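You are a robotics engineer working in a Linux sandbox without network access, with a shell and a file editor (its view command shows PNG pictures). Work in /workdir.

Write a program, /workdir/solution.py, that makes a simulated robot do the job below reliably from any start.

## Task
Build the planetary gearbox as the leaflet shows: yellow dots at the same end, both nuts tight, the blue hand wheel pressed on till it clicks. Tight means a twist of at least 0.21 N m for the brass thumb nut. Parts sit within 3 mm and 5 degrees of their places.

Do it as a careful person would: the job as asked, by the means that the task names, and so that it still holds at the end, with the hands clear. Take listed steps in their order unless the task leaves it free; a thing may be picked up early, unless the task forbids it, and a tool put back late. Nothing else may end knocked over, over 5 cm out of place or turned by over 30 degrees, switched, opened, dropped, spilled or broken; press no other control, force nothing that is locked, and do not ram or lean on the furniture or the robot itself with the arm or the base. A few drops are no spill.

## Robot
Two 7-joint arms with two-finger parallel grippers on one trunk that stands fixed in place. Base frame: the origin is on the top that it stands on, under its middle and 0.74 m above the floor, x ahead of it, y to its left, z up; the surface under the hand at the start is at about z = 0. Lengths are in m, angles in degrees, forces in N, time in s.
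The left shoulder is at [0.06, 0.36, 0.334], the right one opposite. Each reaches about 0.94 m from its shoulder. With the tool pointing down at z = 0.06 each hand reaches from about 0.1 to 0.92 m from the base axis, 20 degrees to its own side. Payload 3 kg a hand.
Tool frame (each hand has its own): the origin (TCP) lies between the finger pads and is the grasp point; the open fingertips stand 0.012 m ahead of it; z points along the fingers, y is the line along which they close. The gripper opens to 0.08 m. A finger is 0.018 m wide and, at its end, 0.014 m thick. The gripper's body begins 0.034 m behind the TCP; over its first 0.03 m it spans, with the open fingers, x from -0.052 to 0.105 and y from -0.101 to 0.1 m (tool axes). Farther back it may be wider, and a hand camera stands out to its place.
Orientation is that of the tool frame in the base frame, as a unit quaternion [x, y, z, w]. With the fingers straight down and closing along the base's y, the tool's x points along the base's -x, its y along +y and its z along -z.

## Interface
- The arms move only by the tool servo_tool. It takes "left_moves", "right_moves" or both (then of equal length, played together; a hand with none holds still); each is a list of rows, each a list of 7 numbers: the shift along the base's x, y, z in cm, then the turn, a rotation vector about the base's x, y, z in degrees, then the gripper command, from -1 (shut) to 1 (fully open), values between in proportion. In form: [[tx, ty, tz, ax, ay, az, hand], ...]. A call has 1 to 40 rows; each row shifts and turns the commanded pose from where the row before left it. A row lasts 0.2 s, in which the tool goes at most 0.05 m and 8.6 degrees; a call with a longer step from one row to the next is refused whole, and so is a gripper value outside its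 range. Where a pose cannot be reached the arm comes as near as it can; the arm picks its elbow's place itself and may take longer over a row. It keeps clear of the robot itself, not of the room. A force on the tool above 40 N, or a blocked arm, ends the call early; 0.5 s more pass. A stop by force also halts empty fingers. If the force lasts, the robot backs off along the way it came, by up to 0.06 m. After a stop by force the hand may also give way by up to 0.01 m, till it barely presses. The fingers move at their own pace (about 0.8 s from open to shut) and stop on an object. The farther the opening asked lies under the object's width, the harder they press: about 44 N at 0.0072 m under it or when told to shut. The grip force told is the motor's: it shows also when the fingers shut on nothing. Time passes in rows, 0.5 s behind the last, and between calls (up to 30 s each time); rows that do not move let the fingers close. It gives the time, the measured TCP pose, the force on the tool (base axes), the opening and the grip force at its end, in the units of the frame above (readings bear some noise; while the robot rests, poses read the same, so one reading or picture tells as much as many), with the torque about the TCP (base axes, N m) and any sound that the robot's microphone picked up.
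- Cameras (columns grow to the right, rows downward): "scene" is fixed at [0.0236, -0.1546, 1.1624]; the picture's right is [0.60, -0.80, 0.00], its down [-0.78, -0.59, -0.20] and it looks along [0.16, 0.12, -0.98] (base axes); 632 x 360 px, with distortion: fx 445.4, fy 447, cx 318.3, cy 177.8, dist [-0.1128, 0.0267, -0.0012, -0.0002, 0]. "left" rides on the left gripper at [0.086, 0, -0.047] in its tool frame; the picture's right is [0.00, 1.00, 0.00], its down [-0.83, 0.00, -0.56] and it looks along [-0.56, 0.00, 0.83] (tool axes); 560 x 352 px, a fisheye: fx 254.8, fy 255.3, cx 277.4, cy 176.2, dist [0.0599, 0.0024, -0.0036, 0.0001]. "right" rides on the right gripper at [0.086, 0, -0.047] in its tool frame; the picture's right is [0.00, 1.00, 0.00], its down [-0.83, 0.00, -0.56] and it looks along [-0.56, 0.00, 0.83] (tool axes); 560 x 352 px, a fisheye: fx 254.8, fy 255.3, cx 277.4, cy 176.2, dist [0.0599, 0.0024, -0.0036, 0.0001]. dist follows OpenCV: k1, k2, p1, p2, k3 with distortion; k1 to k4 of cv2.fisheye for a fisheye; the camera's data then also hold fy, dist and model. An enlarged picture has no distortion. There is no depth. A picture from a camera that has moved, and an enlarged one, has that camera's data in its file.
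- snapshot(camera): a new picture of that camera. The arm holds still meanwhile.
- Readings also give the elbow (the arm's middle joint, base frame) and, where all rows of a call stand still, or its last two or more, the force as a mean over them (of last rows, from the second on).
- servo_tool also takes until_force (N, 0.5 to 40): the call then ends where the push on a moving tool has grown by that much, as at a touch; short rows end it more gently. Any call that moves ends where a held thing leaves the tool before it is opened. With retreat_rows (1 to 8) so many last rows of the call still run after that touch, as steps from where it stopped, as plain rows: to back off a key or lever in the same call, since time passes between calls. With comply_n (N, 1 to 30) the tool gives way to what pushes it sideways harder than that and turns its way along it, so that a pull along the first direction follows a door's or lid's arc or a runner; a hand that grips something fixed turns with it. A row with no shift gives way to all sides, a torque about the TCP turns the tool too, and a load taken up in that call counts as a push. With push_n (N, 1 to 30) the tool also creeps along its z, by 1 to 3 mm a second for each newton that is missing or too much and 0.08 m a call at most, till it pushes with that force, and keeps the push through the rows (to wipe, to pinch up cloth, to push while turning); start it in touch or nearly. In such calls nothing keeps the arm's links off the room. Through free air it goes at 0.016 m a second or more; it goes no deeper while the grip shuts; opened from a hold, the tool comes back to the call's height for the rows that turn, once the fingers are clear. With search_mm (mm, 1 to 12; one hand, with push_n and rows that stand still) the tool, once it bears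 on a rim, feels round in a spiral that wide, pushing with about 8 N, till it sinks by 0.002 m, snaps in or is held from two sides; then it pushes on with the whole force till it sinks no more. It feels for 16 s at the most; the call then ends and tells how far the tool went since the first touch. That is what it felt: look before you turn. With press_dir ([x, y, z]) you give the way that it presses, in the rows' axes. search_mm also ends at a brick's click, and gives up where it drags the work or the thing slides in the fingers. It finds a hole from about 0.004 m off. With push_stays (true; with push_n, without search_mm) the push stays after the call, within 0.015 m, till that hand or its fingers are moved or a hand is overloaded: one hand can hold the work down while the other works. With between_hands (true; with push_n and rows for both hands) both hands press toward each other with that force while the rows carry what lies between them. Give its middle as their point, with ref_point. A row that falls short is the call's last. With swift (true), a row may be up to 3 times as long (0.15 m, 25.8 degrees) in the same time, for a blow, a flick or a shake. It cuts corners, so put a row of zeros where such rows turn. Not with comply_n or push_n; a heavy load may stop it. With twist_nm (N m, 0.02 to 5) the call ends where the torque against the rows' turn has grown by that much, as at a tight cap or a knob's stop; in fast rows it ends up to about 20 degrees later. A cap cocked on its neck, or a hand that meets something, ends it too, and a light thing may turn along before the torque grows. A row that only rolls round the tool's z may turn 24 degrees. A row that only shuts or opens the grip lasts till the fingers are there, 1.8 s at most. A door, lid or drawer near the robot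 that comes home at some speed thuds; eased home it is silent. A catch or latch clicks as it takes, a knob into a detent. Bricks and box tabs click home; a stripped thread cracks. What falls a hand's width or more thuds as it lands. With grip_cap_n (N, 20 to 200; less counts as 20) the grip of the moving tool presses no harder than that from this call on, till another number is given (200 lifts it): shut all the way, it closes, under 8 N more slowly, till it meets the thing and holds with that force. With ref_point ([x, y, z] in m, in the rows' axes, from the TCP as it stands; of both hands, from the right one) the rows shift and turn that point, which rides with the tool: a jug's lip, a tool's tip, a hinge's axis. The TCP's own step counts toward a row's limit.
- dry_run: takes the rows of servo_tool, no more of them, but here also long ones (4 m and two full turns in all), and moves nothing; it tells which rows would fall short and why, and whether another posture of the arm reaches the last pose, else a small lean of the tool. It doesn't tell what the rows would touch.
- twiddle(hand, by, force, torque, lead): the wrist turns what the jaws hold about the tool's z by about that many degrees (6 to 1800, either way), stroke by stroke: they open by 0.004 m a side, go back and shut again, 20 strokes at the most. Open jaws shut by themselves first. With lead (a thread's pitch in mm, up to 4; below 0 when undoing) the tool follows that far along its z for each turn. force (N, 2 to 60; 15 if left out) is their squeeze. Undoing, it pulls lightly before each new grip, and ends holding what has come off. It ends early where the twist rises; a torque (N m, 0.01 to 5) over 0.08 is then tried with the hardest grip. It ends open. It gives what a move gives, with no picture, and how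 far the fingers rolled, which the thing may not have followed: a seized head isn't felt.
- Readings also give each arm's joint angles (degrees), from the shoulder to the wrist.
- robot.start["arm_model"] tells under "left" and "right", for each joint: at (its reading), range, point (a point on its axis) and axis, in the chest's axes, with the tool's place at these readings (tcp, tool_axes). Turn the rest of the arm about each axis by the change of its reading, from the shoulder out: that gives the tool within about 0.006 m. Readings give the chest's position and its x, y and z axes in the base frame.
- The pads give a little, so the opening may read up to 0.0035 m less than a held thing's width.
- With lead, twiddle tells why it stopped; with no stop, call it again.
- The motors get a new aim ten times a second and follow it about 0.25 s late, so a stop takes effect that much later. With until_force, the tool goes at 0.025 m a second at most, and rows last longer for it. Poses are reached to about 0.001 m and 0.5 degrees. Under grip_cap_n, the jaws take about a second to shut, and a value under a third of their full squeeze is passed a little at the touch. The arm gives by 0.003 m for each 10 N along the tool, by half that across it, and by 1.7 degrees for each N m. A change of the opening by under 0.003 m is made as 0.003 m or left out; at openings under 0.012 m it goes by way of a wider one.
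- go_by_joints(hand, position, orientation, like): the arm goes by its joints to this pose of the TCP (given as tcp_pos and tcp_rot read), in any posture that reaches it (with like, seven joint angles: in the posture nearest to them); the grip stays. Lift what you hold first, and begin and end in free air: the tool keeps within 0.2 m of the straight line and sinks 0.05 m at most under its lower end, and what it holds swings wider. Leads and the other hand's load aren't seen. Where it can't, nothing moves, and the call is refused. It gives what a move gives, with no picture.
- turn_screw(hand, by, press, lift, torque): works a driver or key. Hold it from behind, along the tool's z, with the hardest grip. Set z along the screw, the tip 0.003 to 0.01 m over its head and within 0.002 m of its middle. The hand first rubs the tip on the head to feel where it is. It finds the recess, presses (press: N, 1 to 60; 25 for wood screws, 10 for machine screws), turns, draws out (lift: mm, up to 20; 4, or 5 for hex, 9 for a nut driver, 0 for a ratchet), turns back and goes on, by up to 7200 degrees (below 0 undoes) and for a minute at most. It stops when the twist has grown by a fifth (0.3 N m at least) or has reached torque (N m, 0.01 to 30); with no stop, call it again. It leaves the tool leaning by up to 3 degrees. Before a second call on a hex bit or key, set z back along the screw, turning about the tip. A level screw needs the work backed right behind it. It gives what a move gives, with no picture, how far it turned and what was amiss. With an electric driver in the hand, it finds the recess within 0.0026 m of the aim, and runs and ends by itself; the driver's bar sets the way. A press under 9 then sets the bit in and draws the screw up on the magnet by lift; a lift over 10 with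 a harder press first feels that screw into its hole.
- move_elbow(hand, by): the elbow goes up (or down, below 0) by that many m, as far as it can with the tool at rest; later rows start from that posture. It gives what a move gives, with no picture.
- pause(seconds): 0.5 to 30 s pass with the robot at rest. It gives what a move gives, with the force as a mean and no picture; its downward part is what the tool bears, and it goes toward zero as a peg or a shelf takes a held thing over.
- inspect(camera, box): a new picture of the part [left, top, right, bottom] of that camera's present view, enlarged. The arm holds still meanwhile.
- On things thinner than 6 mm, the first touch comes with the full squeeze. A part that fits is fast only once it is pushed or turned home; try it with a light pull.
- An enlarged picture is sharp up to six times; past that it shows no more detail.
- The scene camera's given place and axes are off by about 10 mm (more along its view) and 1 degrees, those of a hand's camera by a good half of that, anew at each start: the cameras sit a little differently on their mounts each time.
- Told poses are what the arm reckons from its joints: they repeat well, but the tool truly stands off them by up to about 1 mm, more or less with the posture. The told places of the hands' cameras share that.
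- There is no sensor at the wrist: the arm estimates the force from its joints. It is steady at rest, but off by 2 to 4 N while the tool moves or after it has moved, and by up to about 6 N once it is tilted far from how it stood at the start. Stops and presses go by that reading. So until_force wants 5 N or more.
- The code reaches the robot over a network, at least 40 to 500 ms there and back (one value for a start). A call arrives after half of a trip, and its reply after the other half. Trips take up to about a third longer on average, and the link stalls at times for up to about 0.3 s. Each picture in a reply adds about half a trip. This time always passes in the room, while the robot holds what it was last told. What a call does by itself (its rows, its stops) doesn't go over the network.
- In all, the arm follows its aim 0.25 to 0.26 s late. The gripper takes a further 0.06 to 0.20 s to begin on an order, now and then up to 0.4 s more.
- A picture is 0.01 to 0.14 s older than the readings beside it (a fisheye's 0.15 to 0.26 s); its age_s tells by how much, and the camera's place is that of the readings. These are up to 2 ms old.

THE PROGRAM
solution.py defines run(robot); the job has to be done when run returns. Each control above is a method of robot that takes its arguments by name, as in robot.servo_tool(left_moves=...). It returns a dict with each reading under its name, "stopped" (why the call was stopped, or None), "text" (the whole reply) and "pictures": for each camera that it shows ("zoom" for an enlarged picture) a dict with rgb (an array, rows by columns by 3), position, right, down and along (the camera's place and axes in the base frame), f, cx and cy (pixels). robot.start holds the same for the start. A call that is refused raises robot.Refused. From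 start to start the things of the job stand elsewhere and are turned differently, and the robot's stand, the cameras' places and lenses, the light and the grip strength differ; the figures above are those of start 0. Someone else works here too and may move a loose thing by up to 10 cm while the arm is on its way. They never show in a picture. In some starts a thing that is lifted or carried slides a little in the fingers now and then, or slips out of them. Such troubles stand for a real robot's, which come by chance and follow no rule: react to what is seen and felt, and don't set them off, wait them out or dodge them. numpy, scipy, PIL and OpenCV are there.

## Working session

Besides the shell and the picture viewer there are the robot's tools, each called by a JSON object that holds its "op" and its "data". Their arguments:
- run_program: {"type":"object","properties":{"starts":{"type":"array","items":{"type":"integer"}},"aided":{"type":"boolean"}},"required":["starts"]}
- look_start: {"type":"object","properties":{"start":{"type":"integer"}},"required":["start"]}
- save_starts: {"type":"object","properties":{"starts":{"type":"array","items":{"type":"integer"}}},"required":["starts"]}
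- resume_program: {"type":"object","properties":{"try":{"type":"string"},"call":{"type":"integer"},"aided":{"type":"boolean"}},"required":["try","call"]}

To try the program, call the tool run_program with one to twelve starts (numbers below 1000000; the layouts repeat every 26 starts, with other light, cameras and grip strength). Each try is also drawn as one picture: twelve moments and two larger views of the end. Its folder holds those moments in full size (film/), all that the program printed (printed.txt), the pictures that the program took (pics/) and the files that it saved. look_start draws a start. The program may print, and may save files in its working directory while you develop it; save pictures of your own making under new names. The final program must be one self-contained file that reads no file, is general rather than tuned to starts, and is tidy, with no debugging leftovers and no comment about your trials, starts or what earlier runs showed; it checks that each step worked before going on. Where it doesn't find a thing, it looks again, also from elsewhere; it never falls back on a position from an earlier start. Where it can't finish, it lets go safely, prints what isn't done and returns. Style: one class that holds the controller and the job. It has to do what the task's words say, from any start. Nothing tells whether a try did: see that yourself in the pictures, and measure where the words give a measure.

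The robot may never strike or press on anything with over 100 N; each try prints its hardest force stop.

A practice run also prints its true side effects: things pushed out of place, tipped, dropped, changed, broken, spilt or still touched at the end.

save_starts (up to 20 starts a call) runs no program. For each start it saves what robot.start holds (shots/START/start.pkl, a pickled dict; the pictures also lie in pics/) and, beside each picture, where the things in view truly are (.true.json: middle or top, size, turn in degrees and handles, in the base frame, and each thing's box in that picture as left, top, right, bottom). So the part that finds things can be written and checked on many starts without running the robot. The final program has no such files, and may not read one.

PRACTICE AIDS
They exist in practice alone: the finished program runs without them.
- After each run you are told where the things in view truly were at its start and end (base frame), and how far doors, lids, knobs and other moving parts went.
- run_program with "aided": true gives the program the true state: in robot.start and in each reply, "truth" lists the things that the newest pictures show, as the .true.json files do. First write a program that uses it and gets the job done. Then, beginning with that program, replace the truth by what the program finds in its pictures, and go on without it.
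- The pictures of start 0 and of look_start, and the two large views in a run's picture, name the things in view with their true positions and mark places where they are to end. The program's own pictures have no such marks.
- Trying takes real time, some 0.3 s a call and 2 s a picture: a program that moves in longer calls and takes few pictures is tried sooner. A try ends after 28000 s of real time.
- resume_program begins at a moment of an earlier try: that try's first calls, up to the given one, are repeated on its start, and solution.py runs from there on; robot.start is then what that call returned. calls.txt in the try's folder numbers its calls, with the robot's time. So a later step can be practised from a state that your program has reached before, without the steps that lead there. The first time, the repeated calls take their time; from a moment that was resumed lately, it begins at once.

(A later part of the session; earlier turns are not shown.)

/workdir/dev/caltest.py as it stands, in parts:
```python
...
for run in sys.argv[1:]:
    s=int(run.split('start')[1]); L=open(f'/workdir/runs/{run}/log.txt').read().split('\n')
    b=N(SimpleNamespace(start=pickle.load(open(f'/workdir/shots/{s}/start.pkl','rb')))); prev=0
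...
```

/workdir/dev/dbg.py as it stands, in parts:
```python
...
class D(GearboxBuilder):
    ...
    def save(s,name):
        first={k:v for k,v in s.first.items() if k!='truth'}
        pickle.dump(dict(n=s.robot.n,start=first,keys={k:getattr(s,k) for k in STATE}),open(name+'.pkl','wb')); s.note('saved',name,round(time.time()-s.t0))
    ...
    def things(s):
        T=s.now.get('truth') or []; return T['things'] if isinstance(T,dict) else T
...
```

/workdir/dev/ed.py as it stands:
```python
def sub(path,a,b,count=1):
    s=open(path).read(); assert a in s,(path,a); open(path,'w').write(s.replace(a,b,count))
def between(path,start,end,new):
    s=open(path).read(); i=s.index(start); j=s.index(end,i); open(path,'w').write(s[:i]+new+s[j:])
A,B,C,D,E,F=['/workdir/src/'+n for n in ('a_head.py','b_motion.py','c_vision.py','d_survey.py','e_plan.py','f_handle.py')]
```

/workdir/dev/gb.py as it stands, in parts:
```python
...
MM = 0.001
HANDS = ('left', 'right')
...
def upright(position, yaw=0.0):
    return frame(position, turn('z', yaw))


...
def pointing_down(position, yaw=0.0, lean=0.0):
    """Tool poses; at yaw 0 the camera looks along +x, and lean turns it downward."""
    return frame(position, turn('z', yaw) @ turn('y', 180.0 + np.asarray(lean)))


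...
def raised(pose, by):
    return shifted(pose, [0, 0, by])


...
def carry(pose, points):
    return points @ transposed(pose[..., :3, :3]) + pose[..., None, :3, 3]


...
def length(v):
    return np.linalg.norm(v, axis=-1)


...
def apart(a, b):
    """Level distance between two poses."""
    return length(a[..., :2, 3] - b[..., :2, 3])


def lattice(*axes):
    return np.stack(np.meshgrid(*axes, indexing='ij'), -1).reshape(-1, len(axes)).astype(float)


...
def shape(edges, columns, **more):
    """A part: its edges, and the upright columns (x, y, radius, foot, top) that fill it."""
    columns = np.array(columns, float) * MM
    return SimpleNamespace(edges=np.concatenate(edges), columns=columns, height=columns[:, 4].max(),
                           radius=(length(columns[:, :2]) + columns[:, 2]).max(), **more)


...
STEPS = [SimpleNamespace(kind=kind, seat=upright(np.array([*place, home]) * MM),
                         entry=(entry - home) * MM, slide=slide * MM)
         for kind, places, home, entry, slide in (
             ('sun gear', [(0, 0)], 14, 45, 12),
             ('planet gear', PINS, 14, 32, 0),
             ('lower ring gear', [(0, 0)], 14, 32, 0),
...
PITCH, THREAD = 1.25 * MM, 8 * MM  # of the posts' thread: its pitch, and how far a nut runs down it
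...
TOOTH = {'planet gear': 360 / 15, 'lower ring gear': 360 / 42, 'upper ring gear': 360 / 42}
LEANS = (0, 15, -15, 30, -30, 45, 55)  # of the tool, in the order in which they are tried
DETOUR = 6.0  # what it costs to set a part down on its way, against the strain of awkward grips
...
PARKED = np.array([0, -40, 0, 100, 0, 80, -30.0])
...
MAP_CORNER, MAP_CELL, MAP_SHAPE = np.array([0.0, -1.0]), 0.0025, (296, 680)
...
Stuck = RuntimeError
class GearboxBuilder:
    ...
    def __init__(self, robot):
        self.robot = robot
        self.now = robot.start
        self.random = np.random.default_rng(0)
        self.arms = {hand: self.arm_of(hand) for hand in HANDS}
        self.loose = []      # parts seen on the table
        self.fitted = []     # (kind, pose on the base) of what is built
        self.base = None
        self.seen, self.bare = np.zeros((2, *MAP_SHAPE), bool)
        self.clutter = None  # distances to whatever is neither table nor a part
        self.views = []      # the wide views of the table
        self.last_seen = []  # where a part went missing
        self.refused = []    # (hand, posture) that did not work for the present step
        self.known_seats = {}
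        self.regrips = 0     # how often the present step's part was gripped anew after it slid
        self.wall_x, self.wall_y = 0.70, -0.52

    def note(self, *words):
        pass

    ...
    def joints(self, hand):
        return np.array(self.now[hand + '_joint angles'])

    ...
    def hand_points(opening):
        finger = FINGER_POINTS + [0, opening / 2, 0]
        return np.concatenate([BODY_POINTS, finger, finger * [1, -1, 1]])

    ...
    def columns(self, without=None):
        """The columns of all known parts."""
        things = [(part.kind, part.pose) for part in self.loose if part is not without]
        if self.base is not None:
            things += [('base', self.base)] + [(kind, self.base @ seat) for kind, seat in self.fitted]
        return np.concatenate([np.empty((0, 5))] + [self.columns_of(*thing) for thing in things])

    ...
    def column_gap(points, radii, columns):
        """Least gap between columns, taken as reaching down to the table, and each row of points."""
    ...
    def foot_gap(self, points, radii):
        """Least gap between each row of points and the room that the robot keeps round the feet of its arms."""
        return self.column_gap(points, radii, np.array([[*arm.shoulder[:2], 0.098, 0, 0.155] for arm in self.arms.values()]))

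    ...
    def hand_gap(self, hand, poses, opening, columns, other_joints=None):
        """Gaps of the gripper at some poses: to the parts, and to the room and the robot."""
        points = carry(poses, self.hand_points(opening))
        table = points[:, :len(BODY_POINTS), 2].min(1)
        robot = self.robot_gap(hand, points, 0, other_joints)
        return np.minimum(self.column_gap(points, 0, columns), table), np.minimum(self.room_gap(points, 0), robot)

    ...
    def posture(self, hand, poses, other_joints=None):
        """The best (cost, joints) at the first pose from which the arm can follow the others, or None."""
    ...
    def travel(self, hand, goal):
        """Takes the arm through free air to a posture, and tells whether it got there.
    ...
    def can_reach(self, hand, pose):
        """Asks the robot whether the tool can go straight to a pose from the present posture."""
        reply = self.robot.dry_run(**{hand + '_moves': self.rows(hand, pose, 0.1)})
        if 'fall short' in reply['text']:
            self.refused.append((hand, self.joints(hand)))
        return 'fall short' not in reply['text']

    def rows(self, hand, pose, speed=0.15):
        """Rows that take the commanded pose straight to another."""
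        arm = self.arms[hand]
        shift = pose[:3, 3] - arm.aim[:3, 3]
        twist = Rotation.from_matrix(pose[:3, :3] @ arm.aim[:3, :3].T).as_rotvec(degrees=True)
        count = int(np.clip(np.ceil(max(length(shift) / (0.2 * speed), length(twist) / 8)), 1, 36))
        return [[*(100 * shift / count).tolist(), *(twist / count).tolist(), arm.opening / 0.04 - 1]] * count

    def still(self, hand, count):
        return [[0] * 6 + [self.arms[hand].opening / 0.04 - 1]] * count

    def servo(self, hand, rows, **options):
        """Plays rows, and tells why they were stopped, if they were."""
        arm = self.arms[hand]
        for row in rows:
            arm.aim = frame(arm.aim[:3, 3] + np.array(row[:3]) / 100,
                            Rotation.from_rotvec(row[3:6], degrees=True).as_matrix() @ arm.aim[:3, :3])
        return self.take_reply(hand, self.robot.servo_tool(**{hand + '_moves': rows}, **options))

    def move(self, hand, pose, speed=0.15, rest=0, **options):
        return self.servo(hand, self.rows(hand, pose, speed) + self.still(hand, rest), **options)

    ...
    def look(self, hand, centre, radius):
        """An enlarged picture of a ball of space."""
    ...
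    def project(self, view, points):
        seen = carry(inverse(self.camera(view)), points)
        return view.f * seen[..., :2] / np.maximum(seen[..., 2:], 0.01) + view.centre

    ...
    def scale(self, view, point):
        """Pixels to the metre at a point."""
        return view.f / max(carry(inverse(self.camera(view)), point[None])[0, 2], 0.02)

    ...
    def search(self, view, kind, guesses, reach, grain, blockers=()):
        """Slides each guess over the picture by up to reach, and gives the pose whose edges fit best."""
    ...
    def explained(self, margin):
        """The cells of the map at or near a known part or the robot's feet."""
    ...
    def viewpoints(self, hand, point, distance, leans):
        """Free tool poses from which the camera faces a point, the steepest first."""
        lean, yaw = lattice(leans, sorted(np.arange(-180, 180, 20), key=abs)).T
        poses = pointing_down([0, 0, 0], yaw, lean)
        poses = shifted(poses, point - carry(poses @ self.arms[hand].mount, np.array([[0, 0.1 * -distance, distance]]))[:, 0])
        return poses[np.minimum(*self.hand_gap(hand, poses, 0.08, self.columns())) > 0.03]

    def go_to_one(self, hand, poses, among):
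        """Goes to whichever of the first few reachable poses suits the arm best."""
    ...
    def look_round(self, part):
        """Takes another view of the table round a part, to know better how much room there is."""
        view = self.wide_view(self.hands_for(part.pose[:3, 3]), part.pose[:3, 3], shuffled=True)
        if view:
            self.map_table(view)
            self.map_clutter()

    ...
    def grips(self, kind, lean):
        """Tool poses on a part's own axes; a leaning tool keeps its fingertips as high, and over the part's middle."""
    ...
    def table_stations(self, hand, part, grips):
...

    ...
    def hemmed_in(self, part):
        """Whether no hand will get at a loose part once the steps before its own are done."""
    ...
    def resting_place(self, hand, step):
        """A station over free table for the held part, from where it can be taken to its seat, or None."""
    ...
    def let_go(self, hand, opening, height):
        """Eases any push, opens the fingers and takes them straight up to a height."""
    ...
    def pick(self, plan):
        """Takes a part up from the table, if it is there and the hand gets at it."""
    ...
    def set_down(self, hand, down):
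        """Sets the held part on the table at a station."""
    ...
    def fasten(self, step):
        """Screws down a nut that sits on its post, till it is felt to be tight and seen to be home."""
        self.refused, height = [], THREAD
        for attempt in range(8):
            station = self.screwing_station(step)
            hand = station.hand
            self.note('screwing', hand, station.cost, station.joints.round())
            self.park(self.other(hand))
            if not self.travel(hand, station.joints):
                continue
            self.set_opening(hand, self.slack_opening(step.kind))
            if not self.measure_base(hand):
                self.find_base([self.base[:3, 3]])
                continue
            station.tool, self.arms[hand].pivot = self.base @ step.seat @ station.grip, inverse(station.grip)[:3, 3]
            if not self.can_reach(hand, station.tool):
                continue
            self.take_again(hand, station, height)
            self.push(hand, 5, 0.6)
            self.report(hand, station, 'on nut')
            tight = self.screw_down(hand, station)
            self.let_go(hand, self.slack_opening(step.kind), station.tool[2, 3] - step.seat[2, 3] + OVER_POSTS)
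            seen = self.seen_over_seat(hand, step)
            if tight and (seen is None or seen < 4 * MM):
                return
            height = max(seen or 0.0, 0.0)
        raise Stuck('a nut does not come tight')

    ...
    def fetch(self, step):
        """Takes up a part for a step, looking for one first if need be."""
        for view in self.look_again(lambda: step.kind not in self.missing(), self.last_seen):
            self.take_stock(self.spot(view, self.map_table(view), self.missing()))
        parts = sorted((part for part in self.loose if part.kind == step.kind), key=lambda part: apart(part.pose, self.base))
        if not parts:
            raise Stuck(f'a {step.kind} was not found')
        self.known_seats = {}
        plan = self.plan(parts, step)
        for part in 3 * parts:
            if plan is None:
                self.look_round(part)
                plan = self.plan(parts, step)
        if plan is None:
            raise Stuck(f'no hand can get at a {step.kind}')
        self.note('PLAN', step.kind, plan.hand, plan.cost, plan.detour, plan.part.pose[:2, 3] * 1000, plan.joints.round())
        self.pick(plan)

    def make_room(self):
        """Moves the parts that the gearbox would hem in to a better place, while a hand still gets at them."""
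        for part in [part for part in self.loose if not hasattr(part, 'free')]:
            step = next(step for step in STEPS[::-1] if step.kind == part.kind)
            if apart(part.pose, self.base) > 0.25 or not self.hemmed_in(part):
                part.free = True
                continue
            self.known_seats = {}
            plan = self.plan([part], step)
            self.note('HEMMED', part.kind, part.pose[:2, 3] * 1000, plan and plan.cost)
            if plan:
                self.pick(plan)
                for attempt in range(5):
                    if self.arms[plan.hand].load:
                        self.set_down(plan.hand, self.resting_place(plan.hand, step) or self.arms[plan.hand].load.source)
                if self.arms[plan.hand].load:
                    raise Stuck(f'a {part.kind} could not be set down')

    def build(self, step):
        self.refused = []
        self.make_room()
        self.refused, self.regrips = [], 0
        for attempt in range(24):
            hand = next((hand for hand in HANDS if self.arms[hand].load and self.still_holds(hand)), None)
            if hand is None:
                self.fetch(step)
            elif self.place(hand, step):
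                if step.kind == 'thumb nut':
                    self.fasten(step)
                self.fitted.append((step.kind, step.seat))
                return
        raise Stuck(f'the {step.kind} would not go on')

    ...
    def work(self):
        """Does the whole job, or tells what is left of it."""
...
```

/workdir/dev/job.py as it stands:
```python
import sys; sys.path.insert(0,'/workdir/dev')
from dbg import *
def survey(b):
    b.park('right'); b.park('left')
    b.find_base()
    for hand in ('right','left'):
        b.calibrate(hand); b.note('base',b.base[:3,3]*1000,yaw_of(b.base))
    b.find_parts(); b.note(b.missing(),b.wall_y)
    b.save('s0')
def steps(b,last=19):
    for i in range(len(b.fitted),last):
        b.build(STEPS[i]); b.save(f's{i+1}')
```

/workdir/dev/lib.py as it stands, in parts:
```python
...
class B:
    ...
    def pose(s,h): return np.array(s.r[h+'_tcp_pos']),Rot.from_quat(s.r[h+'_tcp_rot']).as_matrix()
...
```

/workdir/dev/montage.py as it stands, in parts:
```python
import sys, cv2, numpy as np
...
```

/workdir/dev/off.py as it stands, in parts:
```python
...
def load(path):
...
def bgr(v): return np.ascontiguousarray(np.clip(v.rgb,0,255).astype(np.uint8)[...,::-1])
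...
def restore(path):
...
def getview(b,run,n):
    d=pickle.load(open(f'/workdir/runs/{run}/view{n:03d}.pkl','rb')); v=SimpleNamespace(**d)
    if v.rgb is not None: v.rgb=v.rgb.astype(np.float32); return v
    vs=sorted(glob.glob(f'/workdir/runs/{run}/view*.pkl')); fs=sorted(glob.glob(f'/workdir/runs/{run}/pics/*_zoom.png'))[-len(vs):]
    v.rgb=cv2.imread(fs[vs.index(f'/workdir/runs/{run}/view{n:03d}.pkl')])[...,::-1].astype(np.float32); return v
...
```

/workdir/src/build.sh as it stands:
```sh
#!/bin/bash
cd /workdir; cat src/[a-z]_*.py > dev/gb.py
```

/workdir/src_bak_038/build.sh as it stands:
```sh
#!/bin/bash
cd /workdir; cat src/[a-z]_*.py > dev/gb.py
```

```bash
cd /workdir && ls runs/048_start65/view3[89]* runs/048_start65/view4* | head -20; ls runs/047_start2/ | head -30; grep -h DROP runs/047_start*/log.txt | grep -vE "tilt.: 0[,}]| 0 *$" | cut -c1-170 | head -30; cat > /tmp/t3.py <<'EOF'
import sys; sys.path.insert(0,'/workdir/dev')
from off import *
b=restore('runs/048_start65/s13.pkl'); ims=[]
for f in sorted(glob.glob('runs/048_start65/view*.pkl')):
    n=int(f[-7:-4])
    if n>386:
        v=getview(b,'048_start65',n); p=b.project(v,np.array([[.195,-.137,.009]]))[0]
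        print(n,v.rgb.shape,p,b.scale(v,np.array([.195,-.137,.009]))/1000)
        if (p>0).all() and (p<v.rgb.shape[1::-1]).all() and len(ims)<3: ims.append(cv2.resize(bgr(v),(600,600)))
cv2.imwrite('/tmp/m.png',np.hstack(ims))
EOF
OMP_NUM_THREADS=1 python3 /tmp/t3.py
```

```text
runs/048_start65/view380.pkl
runs/048_start65/view393.pkl
runs/048_start65/view396.pkl
runs/048_start65/view400.pkl
runs/048_start65/view404.pkl
runs/048_start65/view408.pkl
runs/048_start65/view412.pkl
runs/048_start65/view415.pkl
runs/048_start65/view418.pkl
runs/048_start65/view421.pkl
runs/048_start65/view425.pkl
runs/048_start65/view429.pkl
runs/048_start65/view433.pkl
runs/048_start65/view437.pkl
runs/048_start65/view440.pkl
runs/048_start65/view444.pkl
runs/048_start65/view447.pkl
calls.txt
dropped.pkl
film
film.png
fit007.jpg
fit010.jpg
fit020.jpg
fit023.jpg
fit029.jpg
fit032.jpg
fit035.jpg
fit038.jpg
fit041.jpg
fit046.jpg
fit049.jpg
fit052.jpg
fit055.jpg
fit058.jpg
fit063.jpg
fit073.jpg
fit088.jpg
fit102.jpg
fit117.jpg
fit133.jpg
fit139.jpg
fit159.jpg
fit173.jpg
fit187.jpg
fit204.jpg
fit221.jpg
[146 236s 301r] DROP thumb nut unseen
[195 310s 386r] DROP thumb nut unseen
[260 393s 489r] DROP spacer sleeve 0.18 0.01 [ 47.09 -15.93   9.  ] {'centre': [0.429, -0.48, 0.009], 'size': [0.018, 0.017, 0.025], 'yaw': -171.0, 'tilt': 90, 'foot_top_
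[322 483s 604r] DROP hand wheel unseen
[389 577s 719r] DROP ball bearing unseen
[438 647s 807r] DROP planet gear 0.21 0.02 [-22.62 -28.59  12.  ] {'centre': [0.352, 0.277, 0.012], 'size': [0.033, 0.033, 0.019], 'yaw': 133.0, 'tilt': 9, 'foot_top_z': 
[85 168s 205r] DROP lower ring gear 0.23 0.02 [38.09  8.64 41.  ] {'centre': [0.347, 0.146, 0.041], 'size': [0.096, 0.097, 0.064], 'yaw': 47.0, 'tilt': 12, 'foot_top_z': 
[231 427s 510r] DROP hand wheel unseen
[247 458s 542r] DROP spacer sleeve 0.23 0.02 [-2.58 -3.6   9.  ] {'centre': [0.279, -0.226, 0.009], 'size': [0.018, 0.017, 0.025], 'yaw': -145.0, 'tilt': 90, 'foot_top_z'
[279 523s 622r] DROP ball bearing unseen
[375 695s 828r] DROP planet gear 0.23 0.03 [18.14 25.56 12.  ] {'centre': [0.432, -0.059, 0.012], 'size': [0.033, 0.033, 0.019], 'yaw': 64.0, 'tilt': 132, 'foot_top_z': [
[390 721s 860r] DROP sun gear 0.16 0.04 [-44.86  -5.43  11.  ] {'centre': [0.251, 0.322, 0.011], 'size': [0.027, 0.027, 0.019], 'yaw': -167.0, 'tilt': 123, 'foot_top_z': 
[102 159s 211r] DROP upper ring gear 0.23 0.0 [ 20.28 -41.83  39.  ] {'centre': [0.453, -0.288, 0.039], 'size': [0.096, 0.097, 0.053], 'yaw': 29.0, 'tilt': 16, 'foot_top_
[193 286s 367r] DROP ball bearing unseen
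[242 358s 454r] DROP thumb nut unseen
[271 394s 500r] DROP thumb nut unseen
[287 417s 528r] DROP hand wheel unseen
[399 568s 729r] DROP spacer sleeve 0.19 0.02 [83.91 -9.02  9.  ] {'centre': [0.403, -0.211, 0.009], 'size': [0.018, 0.017, 0.025], 'yaw': 56.0, 'tilt': 90, 'foot_top_z': 
[449 632s 815r] DROP planet gear 0.16 0.01 [-50.53   4.34  13.  ] {'centre': [0.291, 0.276, 0.013], 'size': [0.033, 0.033, 0.019], 'yaw': -125.0, 'tilt': 132, 'foot_top_z
[101 194s 251r] DROP upper ring gear 0.15 0.01 [ 45.22 -19.09  31.  ] {'centre': [0.395, -0.338, 0.031], 'size': [0.096, 0.097, 0.053], 'yaw': 175.0, 'tilt': 5, 'foot_top
[130 241s 308r] DROP thumb nut unseen
[158 283s 358r] DROP sun gear 0.18 0.02 [ 8.82 32.43 13.  ] {'centre': [0.283, 0.168, 0.013], 'size': [0.027, 0.027, 0.019], 'yaw': 34.0, 'tilt': 90, 'foot_top_z': [-0.00
[217 382s 474r] DROP thumb nut unseen
[232 406s 505r] DROP planet gear 0.18 0.03 [70.6  22.52 10.  ] {'centre': [0.415, 0.22, 0.01], 'size': [0.033, 0.033, 0.019], 'yaw': 137.0, 'tilt': 180, 'foot_top_z': [0.
[314 546s 680r] DROP hand wheel unseen
[355 618s 758r] DROP planet gear 0.21 0.0 [-13.08  -0.92  10.  ] {'centre': [0.332, 0.109, 0.01], 'size': [0.033, 0.033, 0.019], 'yaw': 97.0, 'tilt': 180, 'foot_top_z': [
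[389 677s 830r] DROP ball bearing unseen
393 (560, 560, 3) [314.84 333.23] 1.1358319200142053
396 (560, 560, 3) [200.1  429.77] 1.133639640410869
400 (560, 560, 3) [ 857.61 -657.53] 1.7921603798504548
404 (560, 560, 3) [ 1068.17 -1077.97] 3.1221134423507837
408 (560, 560, 3) [-1191.25  -269.08] 2.4549797342732447
412 (560, 560, 3) [ 671.61 -893.4 ] 2.8306131015334293
415 (560, 560, 3) [-101.39  306.71] 1.1298309135419358
418 (560, 560, 3) [611.63  40.24] 1.5073734744495315
421 (560, 560, 3) [430.23 349.07] 1.1335477466000192
425 (560, 560, 3) [-119.42  629.83] 1.1248450983824327
429 (560, 560, 3) [750.63 327.93] 1.1105642740375814
433 (560, 560, 3) [-265.4  407.8] 1.0552617916487403
437 (560, 560, 3) [250.73 549.36] 0.9590212706664777
440 (560, 560, 3) [349.75 309.08] 1.1238605304371652
444 (560, 560, 3) [150.49 519.05] 0.9829223078027658
447 (560, 560, 3) [200.55 623.54] 0.914627868535571
```

View /tmp/m.png

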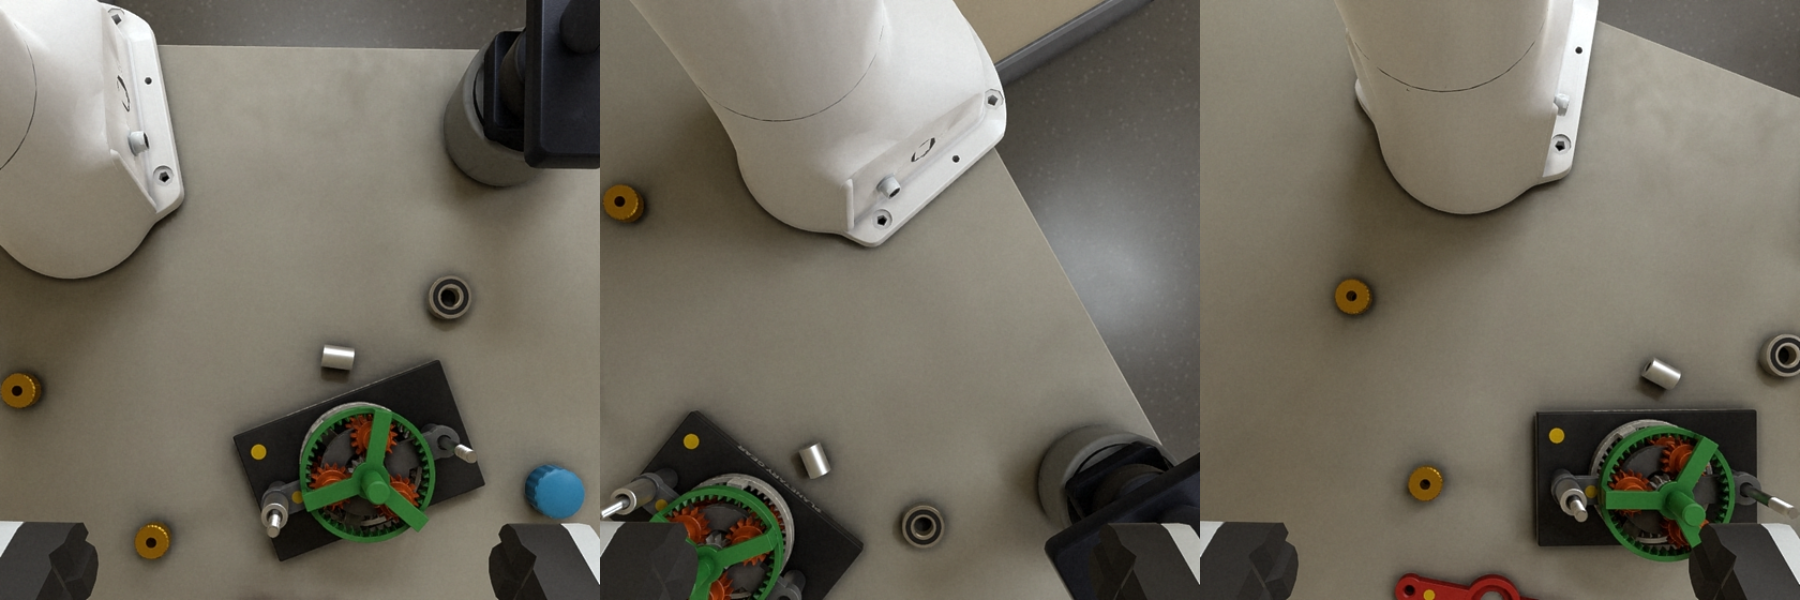

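```bash
cd /workdir
cat > /tmp/t4.py <<'EOF'
import sys,re; sys.path.insert(0,'/workdir/dev')
from off import *
ims=[]
for s in (2,12,22,24):
    run=f'047_start{s}'; b=restore(f'runs/{run}/dropped.pkl')
    ns=sorted(int(f[-7:-4]) for f in glob.glob(f'runs/{run}/view*.pkl'))
    for l in open(f'runs/{run}/log.txt'):
        if 'DROP' not in l or re.search(r"tilt': \d,",l) or 'ring' in l.replace('bearing','') or 'bridge' in l: continue
        n=int(l[1:].split()[0]); m=max(k for k in ns if k<=n); v=getview(b,run,m)
        c=re.search(r"centre': (\[.*?\])",l); im=bgr(v)
        if c:
            p=b.project(v,np.array([eval(c[1])]))[0]; k=b.scale(v,np.array(eval(c[1])))*.03
            im=cv2.getRectSubPix(im,(int(2*k),int(2*k)),tuple(map(float,p)))
        im=cv2.resize(im,(230,230),interpolation=cv2.INTER_CUBIC); cv2.putText(im,f"{s}:{m} "+l.split('DROP')[1][:9],(2,14),0,.5,(0,0,255),1); ims.append(im)
while len(ims)%7: ims.append(ims[0]*0)
cv2.imwrite('/tmp/m.png',np.vstack([np.hstack(ims[i:i+7]) for i in range(0,len(ims),7)]))
EOF
OMP_NUM_THREADS=1 python3 /tmp/t4.py
```

```text
(no output)
```

View /tmp/m.png

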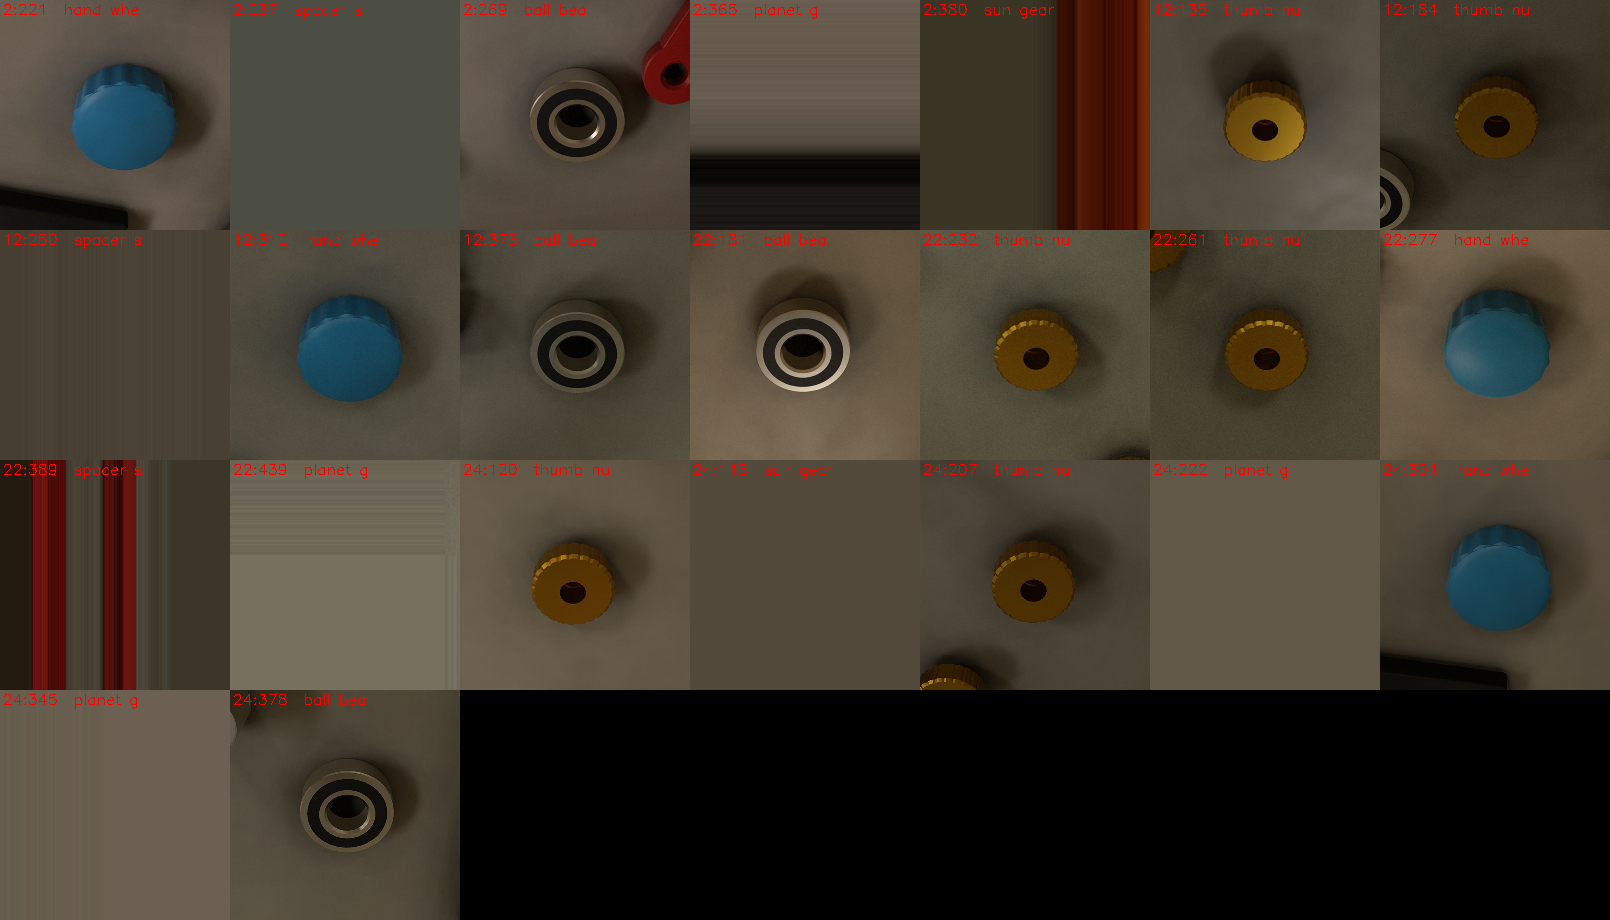

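```bash
cd /workdir && cat dev/ed.py && cp -r src src_bak_048 && cat > /tmp/e1.py <<'EOF'
import sys; sys.path.insert(0,'/workdir/dev')
from ed import *
sub(A,"LEANS = (0,","FOOT_ROOM = 0.1  # radius of the room that the robot keeps clear round the foot of each arm\nLEANS = (0,")
sub(B,"        self.known_seats = {}\n","        self.foot_room = FOOT_ROOM\n        self.known_seats = {}\n")
sub(B,"[[*arm.shoulder[:2], 0.098, 0, 0.155] for arm in self.arms.values()]))","[[*arm.shoulder[:2], self.foot_room, 0, 0.155]\n                                                        for arm in self.arms.values()]))")
sub(B,'''        """Asks the robot whether the tool can go straight to a pose from the present posture."""
        reply = self.robot.dry_run(**{hand + '_moves': self.rows(hand, pose, 0.1)})
        if 'fall short' in reply['text']:
            self.refused.append((hand, self.joints(hand)))
        return 'fall short' not in reply['text']
''','''        """Asks the robot whether the tool can go straight to a pose; if not, keeps farther from a foot near it."""
        if 'fall short' not in self.robot.dry_run(**{hand + '_moves': self.rows(hand, pose, 0.1)})['text']:
            return True
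        self.refused.append((hand, self.joints(hand)))
        gap = self.foot_gap(carry(pose[None], self.hand_points(self.arms[hand].opening)), 0)[0]
        self.note('cannot reach', gap * 1000, self.foot_room * 1000)
        if gap + self.foot_room < FOOT_ROOM + 0.009:
            self.foot_room += max(gap - MM, MM)
        return False

    def start_afresh(self):
        """Forgets which postures did not work."""
        self.refused, self.foot_room = [], FOOT_ROOM
''')
sub(F,"        self.refused, height = [], THREAD\n","        self.start_afresh()\n        height = THREAD\n")
sub(F,"""        self.refused = []
        self.make_room()
        self.refused, self.regrips = [], 0
""","""        self.make_room()
        self.start_afresh()
        self.regrips = 0
""")
sub(F,"            self.refused = []\n            if arm.load:","            self.start_afresh()\n            if arm.load:")
sub(F,"""                self.look_round(part)
                plan""","""                self.look_round(part)
                self.start_afresh()
                self.known_seats = {}
                plan""")
between(F,"    def make_room(self):","    def build(self, step):",'''    def put_aside(self, hand, step):
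        """Sets the held part down in a handy place, or else where it came from."""
        arm = self.arms[hand]
        for attempt in range(6):
            if arm.load:
                self.set_down(hand, self.resting_place(hand, step) or arm.load.source)
        if arm.load:
            raise Stuck(f'a {step.kind} could not be set down')

    def make_room(self):
        """Moves the parts that the gearbox would hem in to a better place, while a hand still gets at them."""
        for part in [part for part in self.loose if not hasattr(part, 'checked')]:
            step = next(step for step in STEPS[::-1] if step.kind == part.kind)
            part.checked, self.foot_room = True, FOOT_ROOM + 0.006
            attempts = 6 if apart(part.pose, self.base) < 0.25 and self.hemmed_in(part) else 0
            self.start_afresh()
            for attempt in range(attempts):
                self.known_seats = {}
                plan = any(other is part for other in self.loose) and self.plan([part], step)
                self.note('HEMMED', part.kind, part.pose[:2, 3] * 1000, plan and plan.cost)
                if not plan:
                    break
                self.pick(plan)
                self.put_aside(plan.hand, step)

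''')
EOF
python3 /tmp/e1.py && bash src/build.sh && cat > solution.py <<'EOF'
import os; os.environ['OMP_NUM_THREADS']='1'; os.environ['OPENBLAS_NUM_THREADS']='1'
import sys,re; sys.path.insert(0,'/workdir/dev')
from job import *
def free_places(b):
    places=lattice(np.arange(.2,.45,.02),np.arange(-.45,.3,.02),[0])
    unknown=ndimage.binary_opening(~b.bare&~b.explained(.018),iterations=3); op=MAP_CELL*ndimage.distance_transform_edt(~unknown)
    free=np.minimum(b.column_gap(places[:,None],0,b.columns()),op[tuple(((places[:,:2]-MAP_CORNER)/MAP_CELL).astype(int).T)])
    return places[np.argsort(-free)][:12]
def run(robot):
    b=D(robot); b.survey(); rng=np.random.default_rng(int(b.base[0,3]*1e6)); data=[]
    order=['spacer sleeve','planet gear','sun gear','thumb nut','hand wheel','planet gear','planet gear','thumb nut','planet gear','spacer sleeve']
    for i,kind in enumerate(order):
        b.start_afresh(); opts=[]
        for l1 in (-30,55,-15):
            for part in [p for p in b.loose if p.kind==kind and not hasattr(p,'bad')]:
                for hand in HANDS:
                    g=b.grips(kind,l1)
                    opts+=[SimpleNamespace(cost=s.cost,part=part,hand=hand,grip=g[k],joints=s.joints,detour=False,lean=l1) for k,s in b.table_stations(hand,part,g).items()]
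            if opts: break
        if not opts: b.note('skip',kind); continue
        p=min(opts,key=lambda o:o.cost); hand=p.hand; arm=b.arms[hand]; b.pick(p)
        if not arm.load: b.note('nopick',kind); continue
        l2=-45 if p.lean>0 else (60 if kind=='spacer sleeve' else rng.choice([65,85,100]))
        z={-45:.04,60:.028,65:.035,85:.058,100:.075}[l2]; done=False
        for place in free_places(b):
            T=pointing_down(place+[0,0,z],np.arange(0,360,20.),l2)
            T=T[np.minimum(*b.hand_gap(hand,T,.06,b.columns()))>.002]
            o=[(f[0],f[1],t) for t in T for f in [b.posture(hand,[raised(t,.1),raised(t,.02)],PARKED)] if f]
            for c,q,t in sorted(o,key=lambda x:x[0])[:2]:
                if b.travel(hand,q) and b.can_reach(hand,t): done=True; break
            if done: break
        if not done: b.note('noplace',kind); b.set_down(hand,arm.load.source); continue
        b.move(hand,raised(t,.02),.1); b.move(hand,t,.02,until_force=6); b.let_go(hand,.07,z+.1); b.servo(hand,b.still(hand,5))
        where=place.copy(); views=[]; tr=None
        for dist in (.37,.2,.2,.37):
            poses=b.random.permutation(b.viewpoints(hand,where,dist,(45,34,20,6,-8)))
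            if not b.go_to_one(hand,poses,3): continue
            v=b.look(hand,where,.61*dist if dist>.3 else .05); views.append(v.n)
            T=b.robot.last.get('truth') or b.things(); T=T['things'] if isinstance(T,dict) else T
            c=[x for x in T if kind in x['name'] and length(np.array(x['centre'])-where)<.13 and not any(q.kind==kind and length(q.pose[:2,3]-x['centre'][:2])<.012 for q in b.loose)]
            if c: tr=c[0]; where=np.array(tr['centre'])
        b.note('TIP',kind,p.lean,l2,views,tr)
        data.append(dict(kind=kind,views=views,truth=tr,where=where,tool=t,n=b.robot.n)); pickle.dump(data,open('tips.pkl','wb'))
        b.save(f'tip{i}')
        b.loose.append(SimpleNamespace(kind=kind,pose=upright(where*[1,1,0]),bad=True))
EOF
```

```text
def sub(path,a,b,count=1):
    s=open(path).read(); assert a in s,(path,a); open(path,'w').write(s.replace(a,b,count))
def between(path,start,end,new):
    s=open(path).read(); i=s.index(start); j=s.index(end,i); open(path,'w').write(s[:i]+new+s[j:])
A,B,C,D,E,F=['/workdir/src/'+n for n in ('a_head.py','b_motion.py','c_vision.py','d_survey.py','e_plan.py','f_handle.py')]
```

{"op": "run_program", "data": {"starts": [74,75,76,79], "aided": true}}

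```text
start 74: the program ran to its end; ended at 474 s after 297 calls; force stops 0; side effects: none; picture: runs/052_start74/film.png
truly, at the start (base frame, m): gearbox base middle [0.208, -0.104, 0.049], turned 2.0 degrees; sun gear middle [0.115, 0.096, 0.01], turned 128.0 degrees; planet gear middle [0.172, 0.046, 0.01], turned 76.0 degrees; planet gear middle [0.114, 0.211, 0.01], turned -30.0 degrees; planet gear middle [0.33, 0.25, 0.01], turned 101.0 degrees; planet gear middle [0.343, 0.117, 0.01], turned 172.0 degrees; planet gear middle [0.233, 0.14, 0.01], turned 178.0 degrees; planet gear middle [0.275, 0.27, 0.01], turned 173.0 degrees; lower ring gear middle [0.457, 0.208, 0.032], turned -132.0 degrees; upper ring gear middle [0.525, -0.404, 0.027], turned 22.0 degrees; pin bridge middle [0.36, 0.0, 0.013], turned 88.0 degrees; bearing bridge middle [0.422, -0.188, 0.004], turned -82.0 degrees; spacer sleeve middle [0.489, -0.147, 0.013], turned 22.0 degrees; spacer sleeve middle [0.454, -0.012, 0.013], turned -21.0 degrees; spacer sleeve middle [0.327, -0.173, 0.013], turned 167.0 degrees; spacer sleeve middle [0.498, -0.273, 0.013], turned 102.0 degrees
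truly, at the end (base frame, m): gearbox base middle [0.208, -0.104, 0.049], turned 2.0 degrees; sun gear middle [0.115, 0.096, 0.01], turned 128.0 degrees; planet gear middle [0.172, 0.046, 0.01], turned 76.0 degrees; planet gear middle [0.114, 0.211, 0.01], turned -30.0 degrees; planet gear middle [0.33, 0.25, 0.01], turned 101.0 degrees; planet gear middle [0.222, -0.376, 0.012], turned 93.0 degrees; planet gear middle [0.233, 0.14, 0.01], turned 178.0 degrees; planet gear middle [0.275, 0.27, 0.01], turned 173.0 degrees; lower ring gear middle [0.457, 0.208, 0.032], turned -132.0 degrees; upper ring gear middle [0.525, -0.404, 0.027], turned 22.0 degrees; pin bridge middle [0.36, 0.0, 0.013], turned 88.0 degrees; bearing bridge middle [0.422, -0.188, 0.004], turned -82.0 degrees; spacer sleeve middle [0.314, 0.147, 0.009], turned 50.0 degrees; spacer sleeve middle [0.454, -0.012, 0.013], turned -21.0 degrees; spacer sleeve middle [0.181, -0.452, 0.009], turned -88.0 degrees; spacer sleeve middle [0.498, -0.273, 0.013], turned 102.0 degrees

start 75: the program ran to its end; ended at 649 s after 314 calls; force stops 0; side effects: none; picture: runs/052_start75/film.png
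truly, at the start (base frame, m): gearbox base middle [0.292, -0.294, 0.049], turned -88.0 degrees; sun gear middle [0.142, -0.196, 0.01], turned -101.0 degrees; planet gear middle [0.181, -0.113, 0.01], turned 169.0 degrees; planet gear middle [0.229, -0.015, 0.01], turned -61.0 degrees; planet gear middle [0.095, 0.079, 0.01], turned 34.0 degrees; planet gear middle [0.356, -0.101, 0.01], turned -58.0 degrees; planet gear middle [0.203, 0.076, 0.01], turned 150.0 degrees; planet gear middle [0.3, 0.112, 0.01], turned 47.0 degrees; lower ring gear middle [0.46, 0.004, 0.032], turned 73.0 degrees; upper ring gear middle [0.421, -0.644, 0.027], turned -36.0 degrees; pin bridge middle [0.471, -0.203, 0.013], turned -90.0 degrees; bearing bridge middle [0.429, -0.386, 0.004], turned -92.0 degrees; spacer sleeve middle [0.166, -0.248, 0.013], turned 85.0 degrees; spacer sleeve middle [0.261, -0.65, 0.013], turned -86.0 degrees; spacer sleeve middle [0.386, -0.51, 0.013], turned 173.0 degrees; spacer sleeve middle [0.175, -0.44, 0.013], turned 39.0 degrees
truly, at the end (base frame, m): gearbox base middle [0.292, -0.294, 0.049], turned -88.0 degrees; sun gear middle [0.142, -0.196, 0.01], turned -101.0 degrees; planet gear middle [0.181, -0.113, 0.01], turned 169.0 degrees; planet gear middle [0.229, -0.015, 0.01], turned -61.0 degrees; planet gear middle [0.095, 0.079, 0.01], turned 34.0 degrees; planet gear middle [0.379, -0.075, 0.016], turned 29.0 degrees; planet gear middle [0.203, 0.076, 0.01], turned 150.0 degrees; planet gear middle [0.272, 0.149, 0.01], turned -159.0 degrees; lower ring gear middle [0.46, 0.005, 0.032], turned 73.0 degrees; upper ring gear middle [0.421, -0.644, 0.027], turned -36.0 degrees; pin bridge middle [0.471, -0.203, 0.013], turned -90.0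 degrees; bearing bridge middle [0.429, -0.386, 0.004], turned -92.0 degrees; spacer sleeve middle [0.166, -0.248, 0.013], turned 85.0 degrees; spacer sleeve middle [0.311, 0.042, 0.009], turned -22.0 degrees; spacer sleeve middle [0.315, -0.01, 0.009], turned 157.0 degrees; spacer sleeve middle [0.175, -0.44, 0.013], turned 39.0 degrees

start 76: the program ran to its end; ended at 655 s after 348 calls; force stops 0; side effects: none; picture: runs/052_start76/film.png
truly, at the start (base frame, m): gearbox base middle [0.29, -0.084, 0.049], turned -91.0 degrees; sun gear middle [0.2, 0.008, 0.01], turned 11.0 degrees; planet gear middle [0.12, 0.066, 0.01], turned 55.0 degrees; planet gear middle [0.069, 0.16, 0.01], turned -136.0 degrees; planet gear middle [0.21, 0.148, 0.01], turned 137.0 degrees; planet gear middle [0.249, 0.081, 0.01], turned 175.0 degrees; planet gear middle [0.301, 0.196, 0.01], turned -102.0 degrees; planet gear middle [0.214, 0.31, 0.01], turned -25.0 degrees; lower ring gear middle [0.48, 0.209, 0.032], turned -101.0 degrees; upper ring gear middle [0.458, -0.359, 0.027], turned -174.0 degrees; pin bridge middle [0.437, 0.018, 0.013], turned -101.0 degrees; bearing bridge middle [0.441, -0.163, 0.004], turned 114.0 degrees; spacer sleeve middle [0.088, -0.158, 0.013], turned 146.0 degrees; spacer sleeve middle [0.189, -0.307, 0.013], turned 31.0 degrees; spacer sleeve middle [0.247, -0.322, 0.013], turned -80.0 degrees; spacer sleeve middle [0.315, -0.413, 0.013], turned 111.0 degrees
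truly, at the end (base frame, m): gearbox base middle [0.29, -0.084, 0.049], turned -91.0 degrees; sun gear middle [0.415, 0.376, 0.011], turned 159.0 degrees; planet gear middle [0.12, 0.066, 0.01], turned 55.0 degrees; planet gear middle [0.069, 0.16, 0.01], turned -136.0 degrees; planet gear middle [0.129, 0.119, 0.01], turned -60.0 degrees; planet gear middle [0.302, 0.233, 0.016], turned 70.0 degrees; planet gear middle [0.373, 0.425, 0.015], turned 65.0 degrees; lower ring gear middle [0.486, 0.206, 0.032], turned -101.0 degrees; upper ring gear middle [0.458, -0.359, 0.027], turned -174.0 degrees; pin bridge middle [0.437, 0.018, 0.013], turned -101.0 degrees; bearing bridge middle [0.441, -0.163, 0.004], turned 114.0 degrees; spacer sleeve middle [0.088, -0.158, 0.013], turned 146.0 degrees; spacer sleeve middle [0.189, -0.307, 0.013], turned 31.0 degrees; spacer sleeve middle [0.272, -0.367, 0.009], turned -77.0 degrees; spacer sleeve middle [0.201, -0.443, 0.009], turned -52.0 degrees; ball bearing middle [0.181, -0.107, 0.006], turned -47.0 degrees

start 79: the program ran to its end; ended at 661 s after 335 calls; force stops 0; side effects: none; picture: runs/052_start79/film.png
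truly, at the start (base frame, m): gearbox base middle [0.285, -0.088, 0.049], turned -65.0 degrees; sun gear middle [0.267, 0.075, 0.01], turned 101.0 degrees; planet gear middle [0.141, 0.089, 0.01], turned -65.0 degrees; planet gear middle [0.175, 0.147, 0.01], turned 20.0 degrees; planet gear middle [0.184, 0.207, 0.01], turned 21.0 degrees; planet gear middle [0.233, 0.145, 0.01], turned -3.0 degrees; planet gear middle [0.354, 0.18, 0.01], turned -141.0 degrees; planet gear middle [0.323, 0.246, 0.01], turned -153.0 degrees; lower ring gear middle [0.467, 0.224, 0.032], turned -132.0 degrees; upper ring gear middle [0.316, -0.436, 0.027], turned 28.0 degrees; pin bridge middle [0.442, -0.031, 0.013], turned -78.0 degrees; bearing bridge middle [0.43, -0.209, 0.004], turned -93.0 degrees; spacer sleeve middle [0.122, -0.142, 0.013], turned 84.0 degrees; spacer sleeve middle [0.439, -0.351, 0.013], turned 55.0 degrees; spacer sleeve middle [0.197, -0.326, 0.013], turned -65.0 degrees; spacer sleeve middle [0.186, -0.23, 0.013], turned -145.0 degrees
truly, at the end (base frame, m): gearbox base middle [0.285, -0.088, 0.049], turned -65.0 degrees; sun gear middle [0.538, -0.457, 0.01], turned 81.0 degrees; planet gear middle [0.141, 0.089, 0.01], turned -65.0 degrees; planet gear middle [0.175, 0.147, 0.01], turned 20.0 degrees; planet gear middle [0.184, 0.207, 0.01], turned 21.0 degrees; planet gear middle [0.233, 0.146, 0.01], turned -3.0 degrees; planet gear middle [0.347, 0.183, 0.01], turned 62.0 degrees; planet gear middle [0.286, 0.272, 0.01], turned 40.0 degrees; lower ring gear middle [0.467, 0.224, 0.032], turned -132.0 degrees; upper ring gear middle [0.318, -0.435, 0.027], turned 28.0 degrees; pin bridge middle [0.442, -0.031, 0.013], turned -78.0 degrees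; bearing bridge middle [0.43, -0.209, 0.004], turned -93.0 degrees; spacer sleeve middle [0.122, -0.142, 0.013], turned 84.0 degrees; spacer sleeve middle [0.364, -0.31, 0.009], turned -117.0 degrees; spacer sleeve middle [0.197, -0.326, 0.013], turned -65.0 degrees; spacer sleeve middle [0.181, -0.22, 0.009], turned 70.0 degrees
```

```bash
cd /workdir; cat > /tmp/t5.py <<'EOF'
import sys,re; sys.path.insert(0,'/workdir/dev')
from off import *
ims=[]
for s in (74,75,76,79):
    run=f'052_start{s}'; b=restore(f'runs/{run}/s0.pkl')
    for i,d in enumerate(pickle.load(open(f'runs/{run}/tips.pkl','rb'))):
        t=d['truth']
        for n in d['views'][1:3]:
            v=getview(b,run,n); im=bgr(v); im=np.clip(im*min(2.2,110/np.median(im)),0,255).astype(np.uint8)
            if t:
                p=b.project(v,d['where'][None])[0]; k=b.scale(v,d['where'])*.028
                im=cv2.getRectSubPix(im,(int(2*k),int(2*k)),tuple(map(float,p)))
            im=cv2.resize(im,(170,170),interpolation=cv2.INTER_AREA); cv2.putText(im,f"{s}.{i} {d['kind'][:3]} {t and t['tilt']}",(2,14),0,.5,(255,0,0),1); ims.append(im)
while len(ims)%10: ims.append(ims[0]*0)
cv2.imwrite('/tmp/m.png',np.vstack([np.hstack(ims[i:i+10]) for i in range(0,len(ims),10)]))
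EOF
OMP_NUM_THREADS=1 python3 /tmp/t5.py; grep -hE "skip|nopick|noplace" runs/052*/log.txt | wc -l
```

```text
10
```

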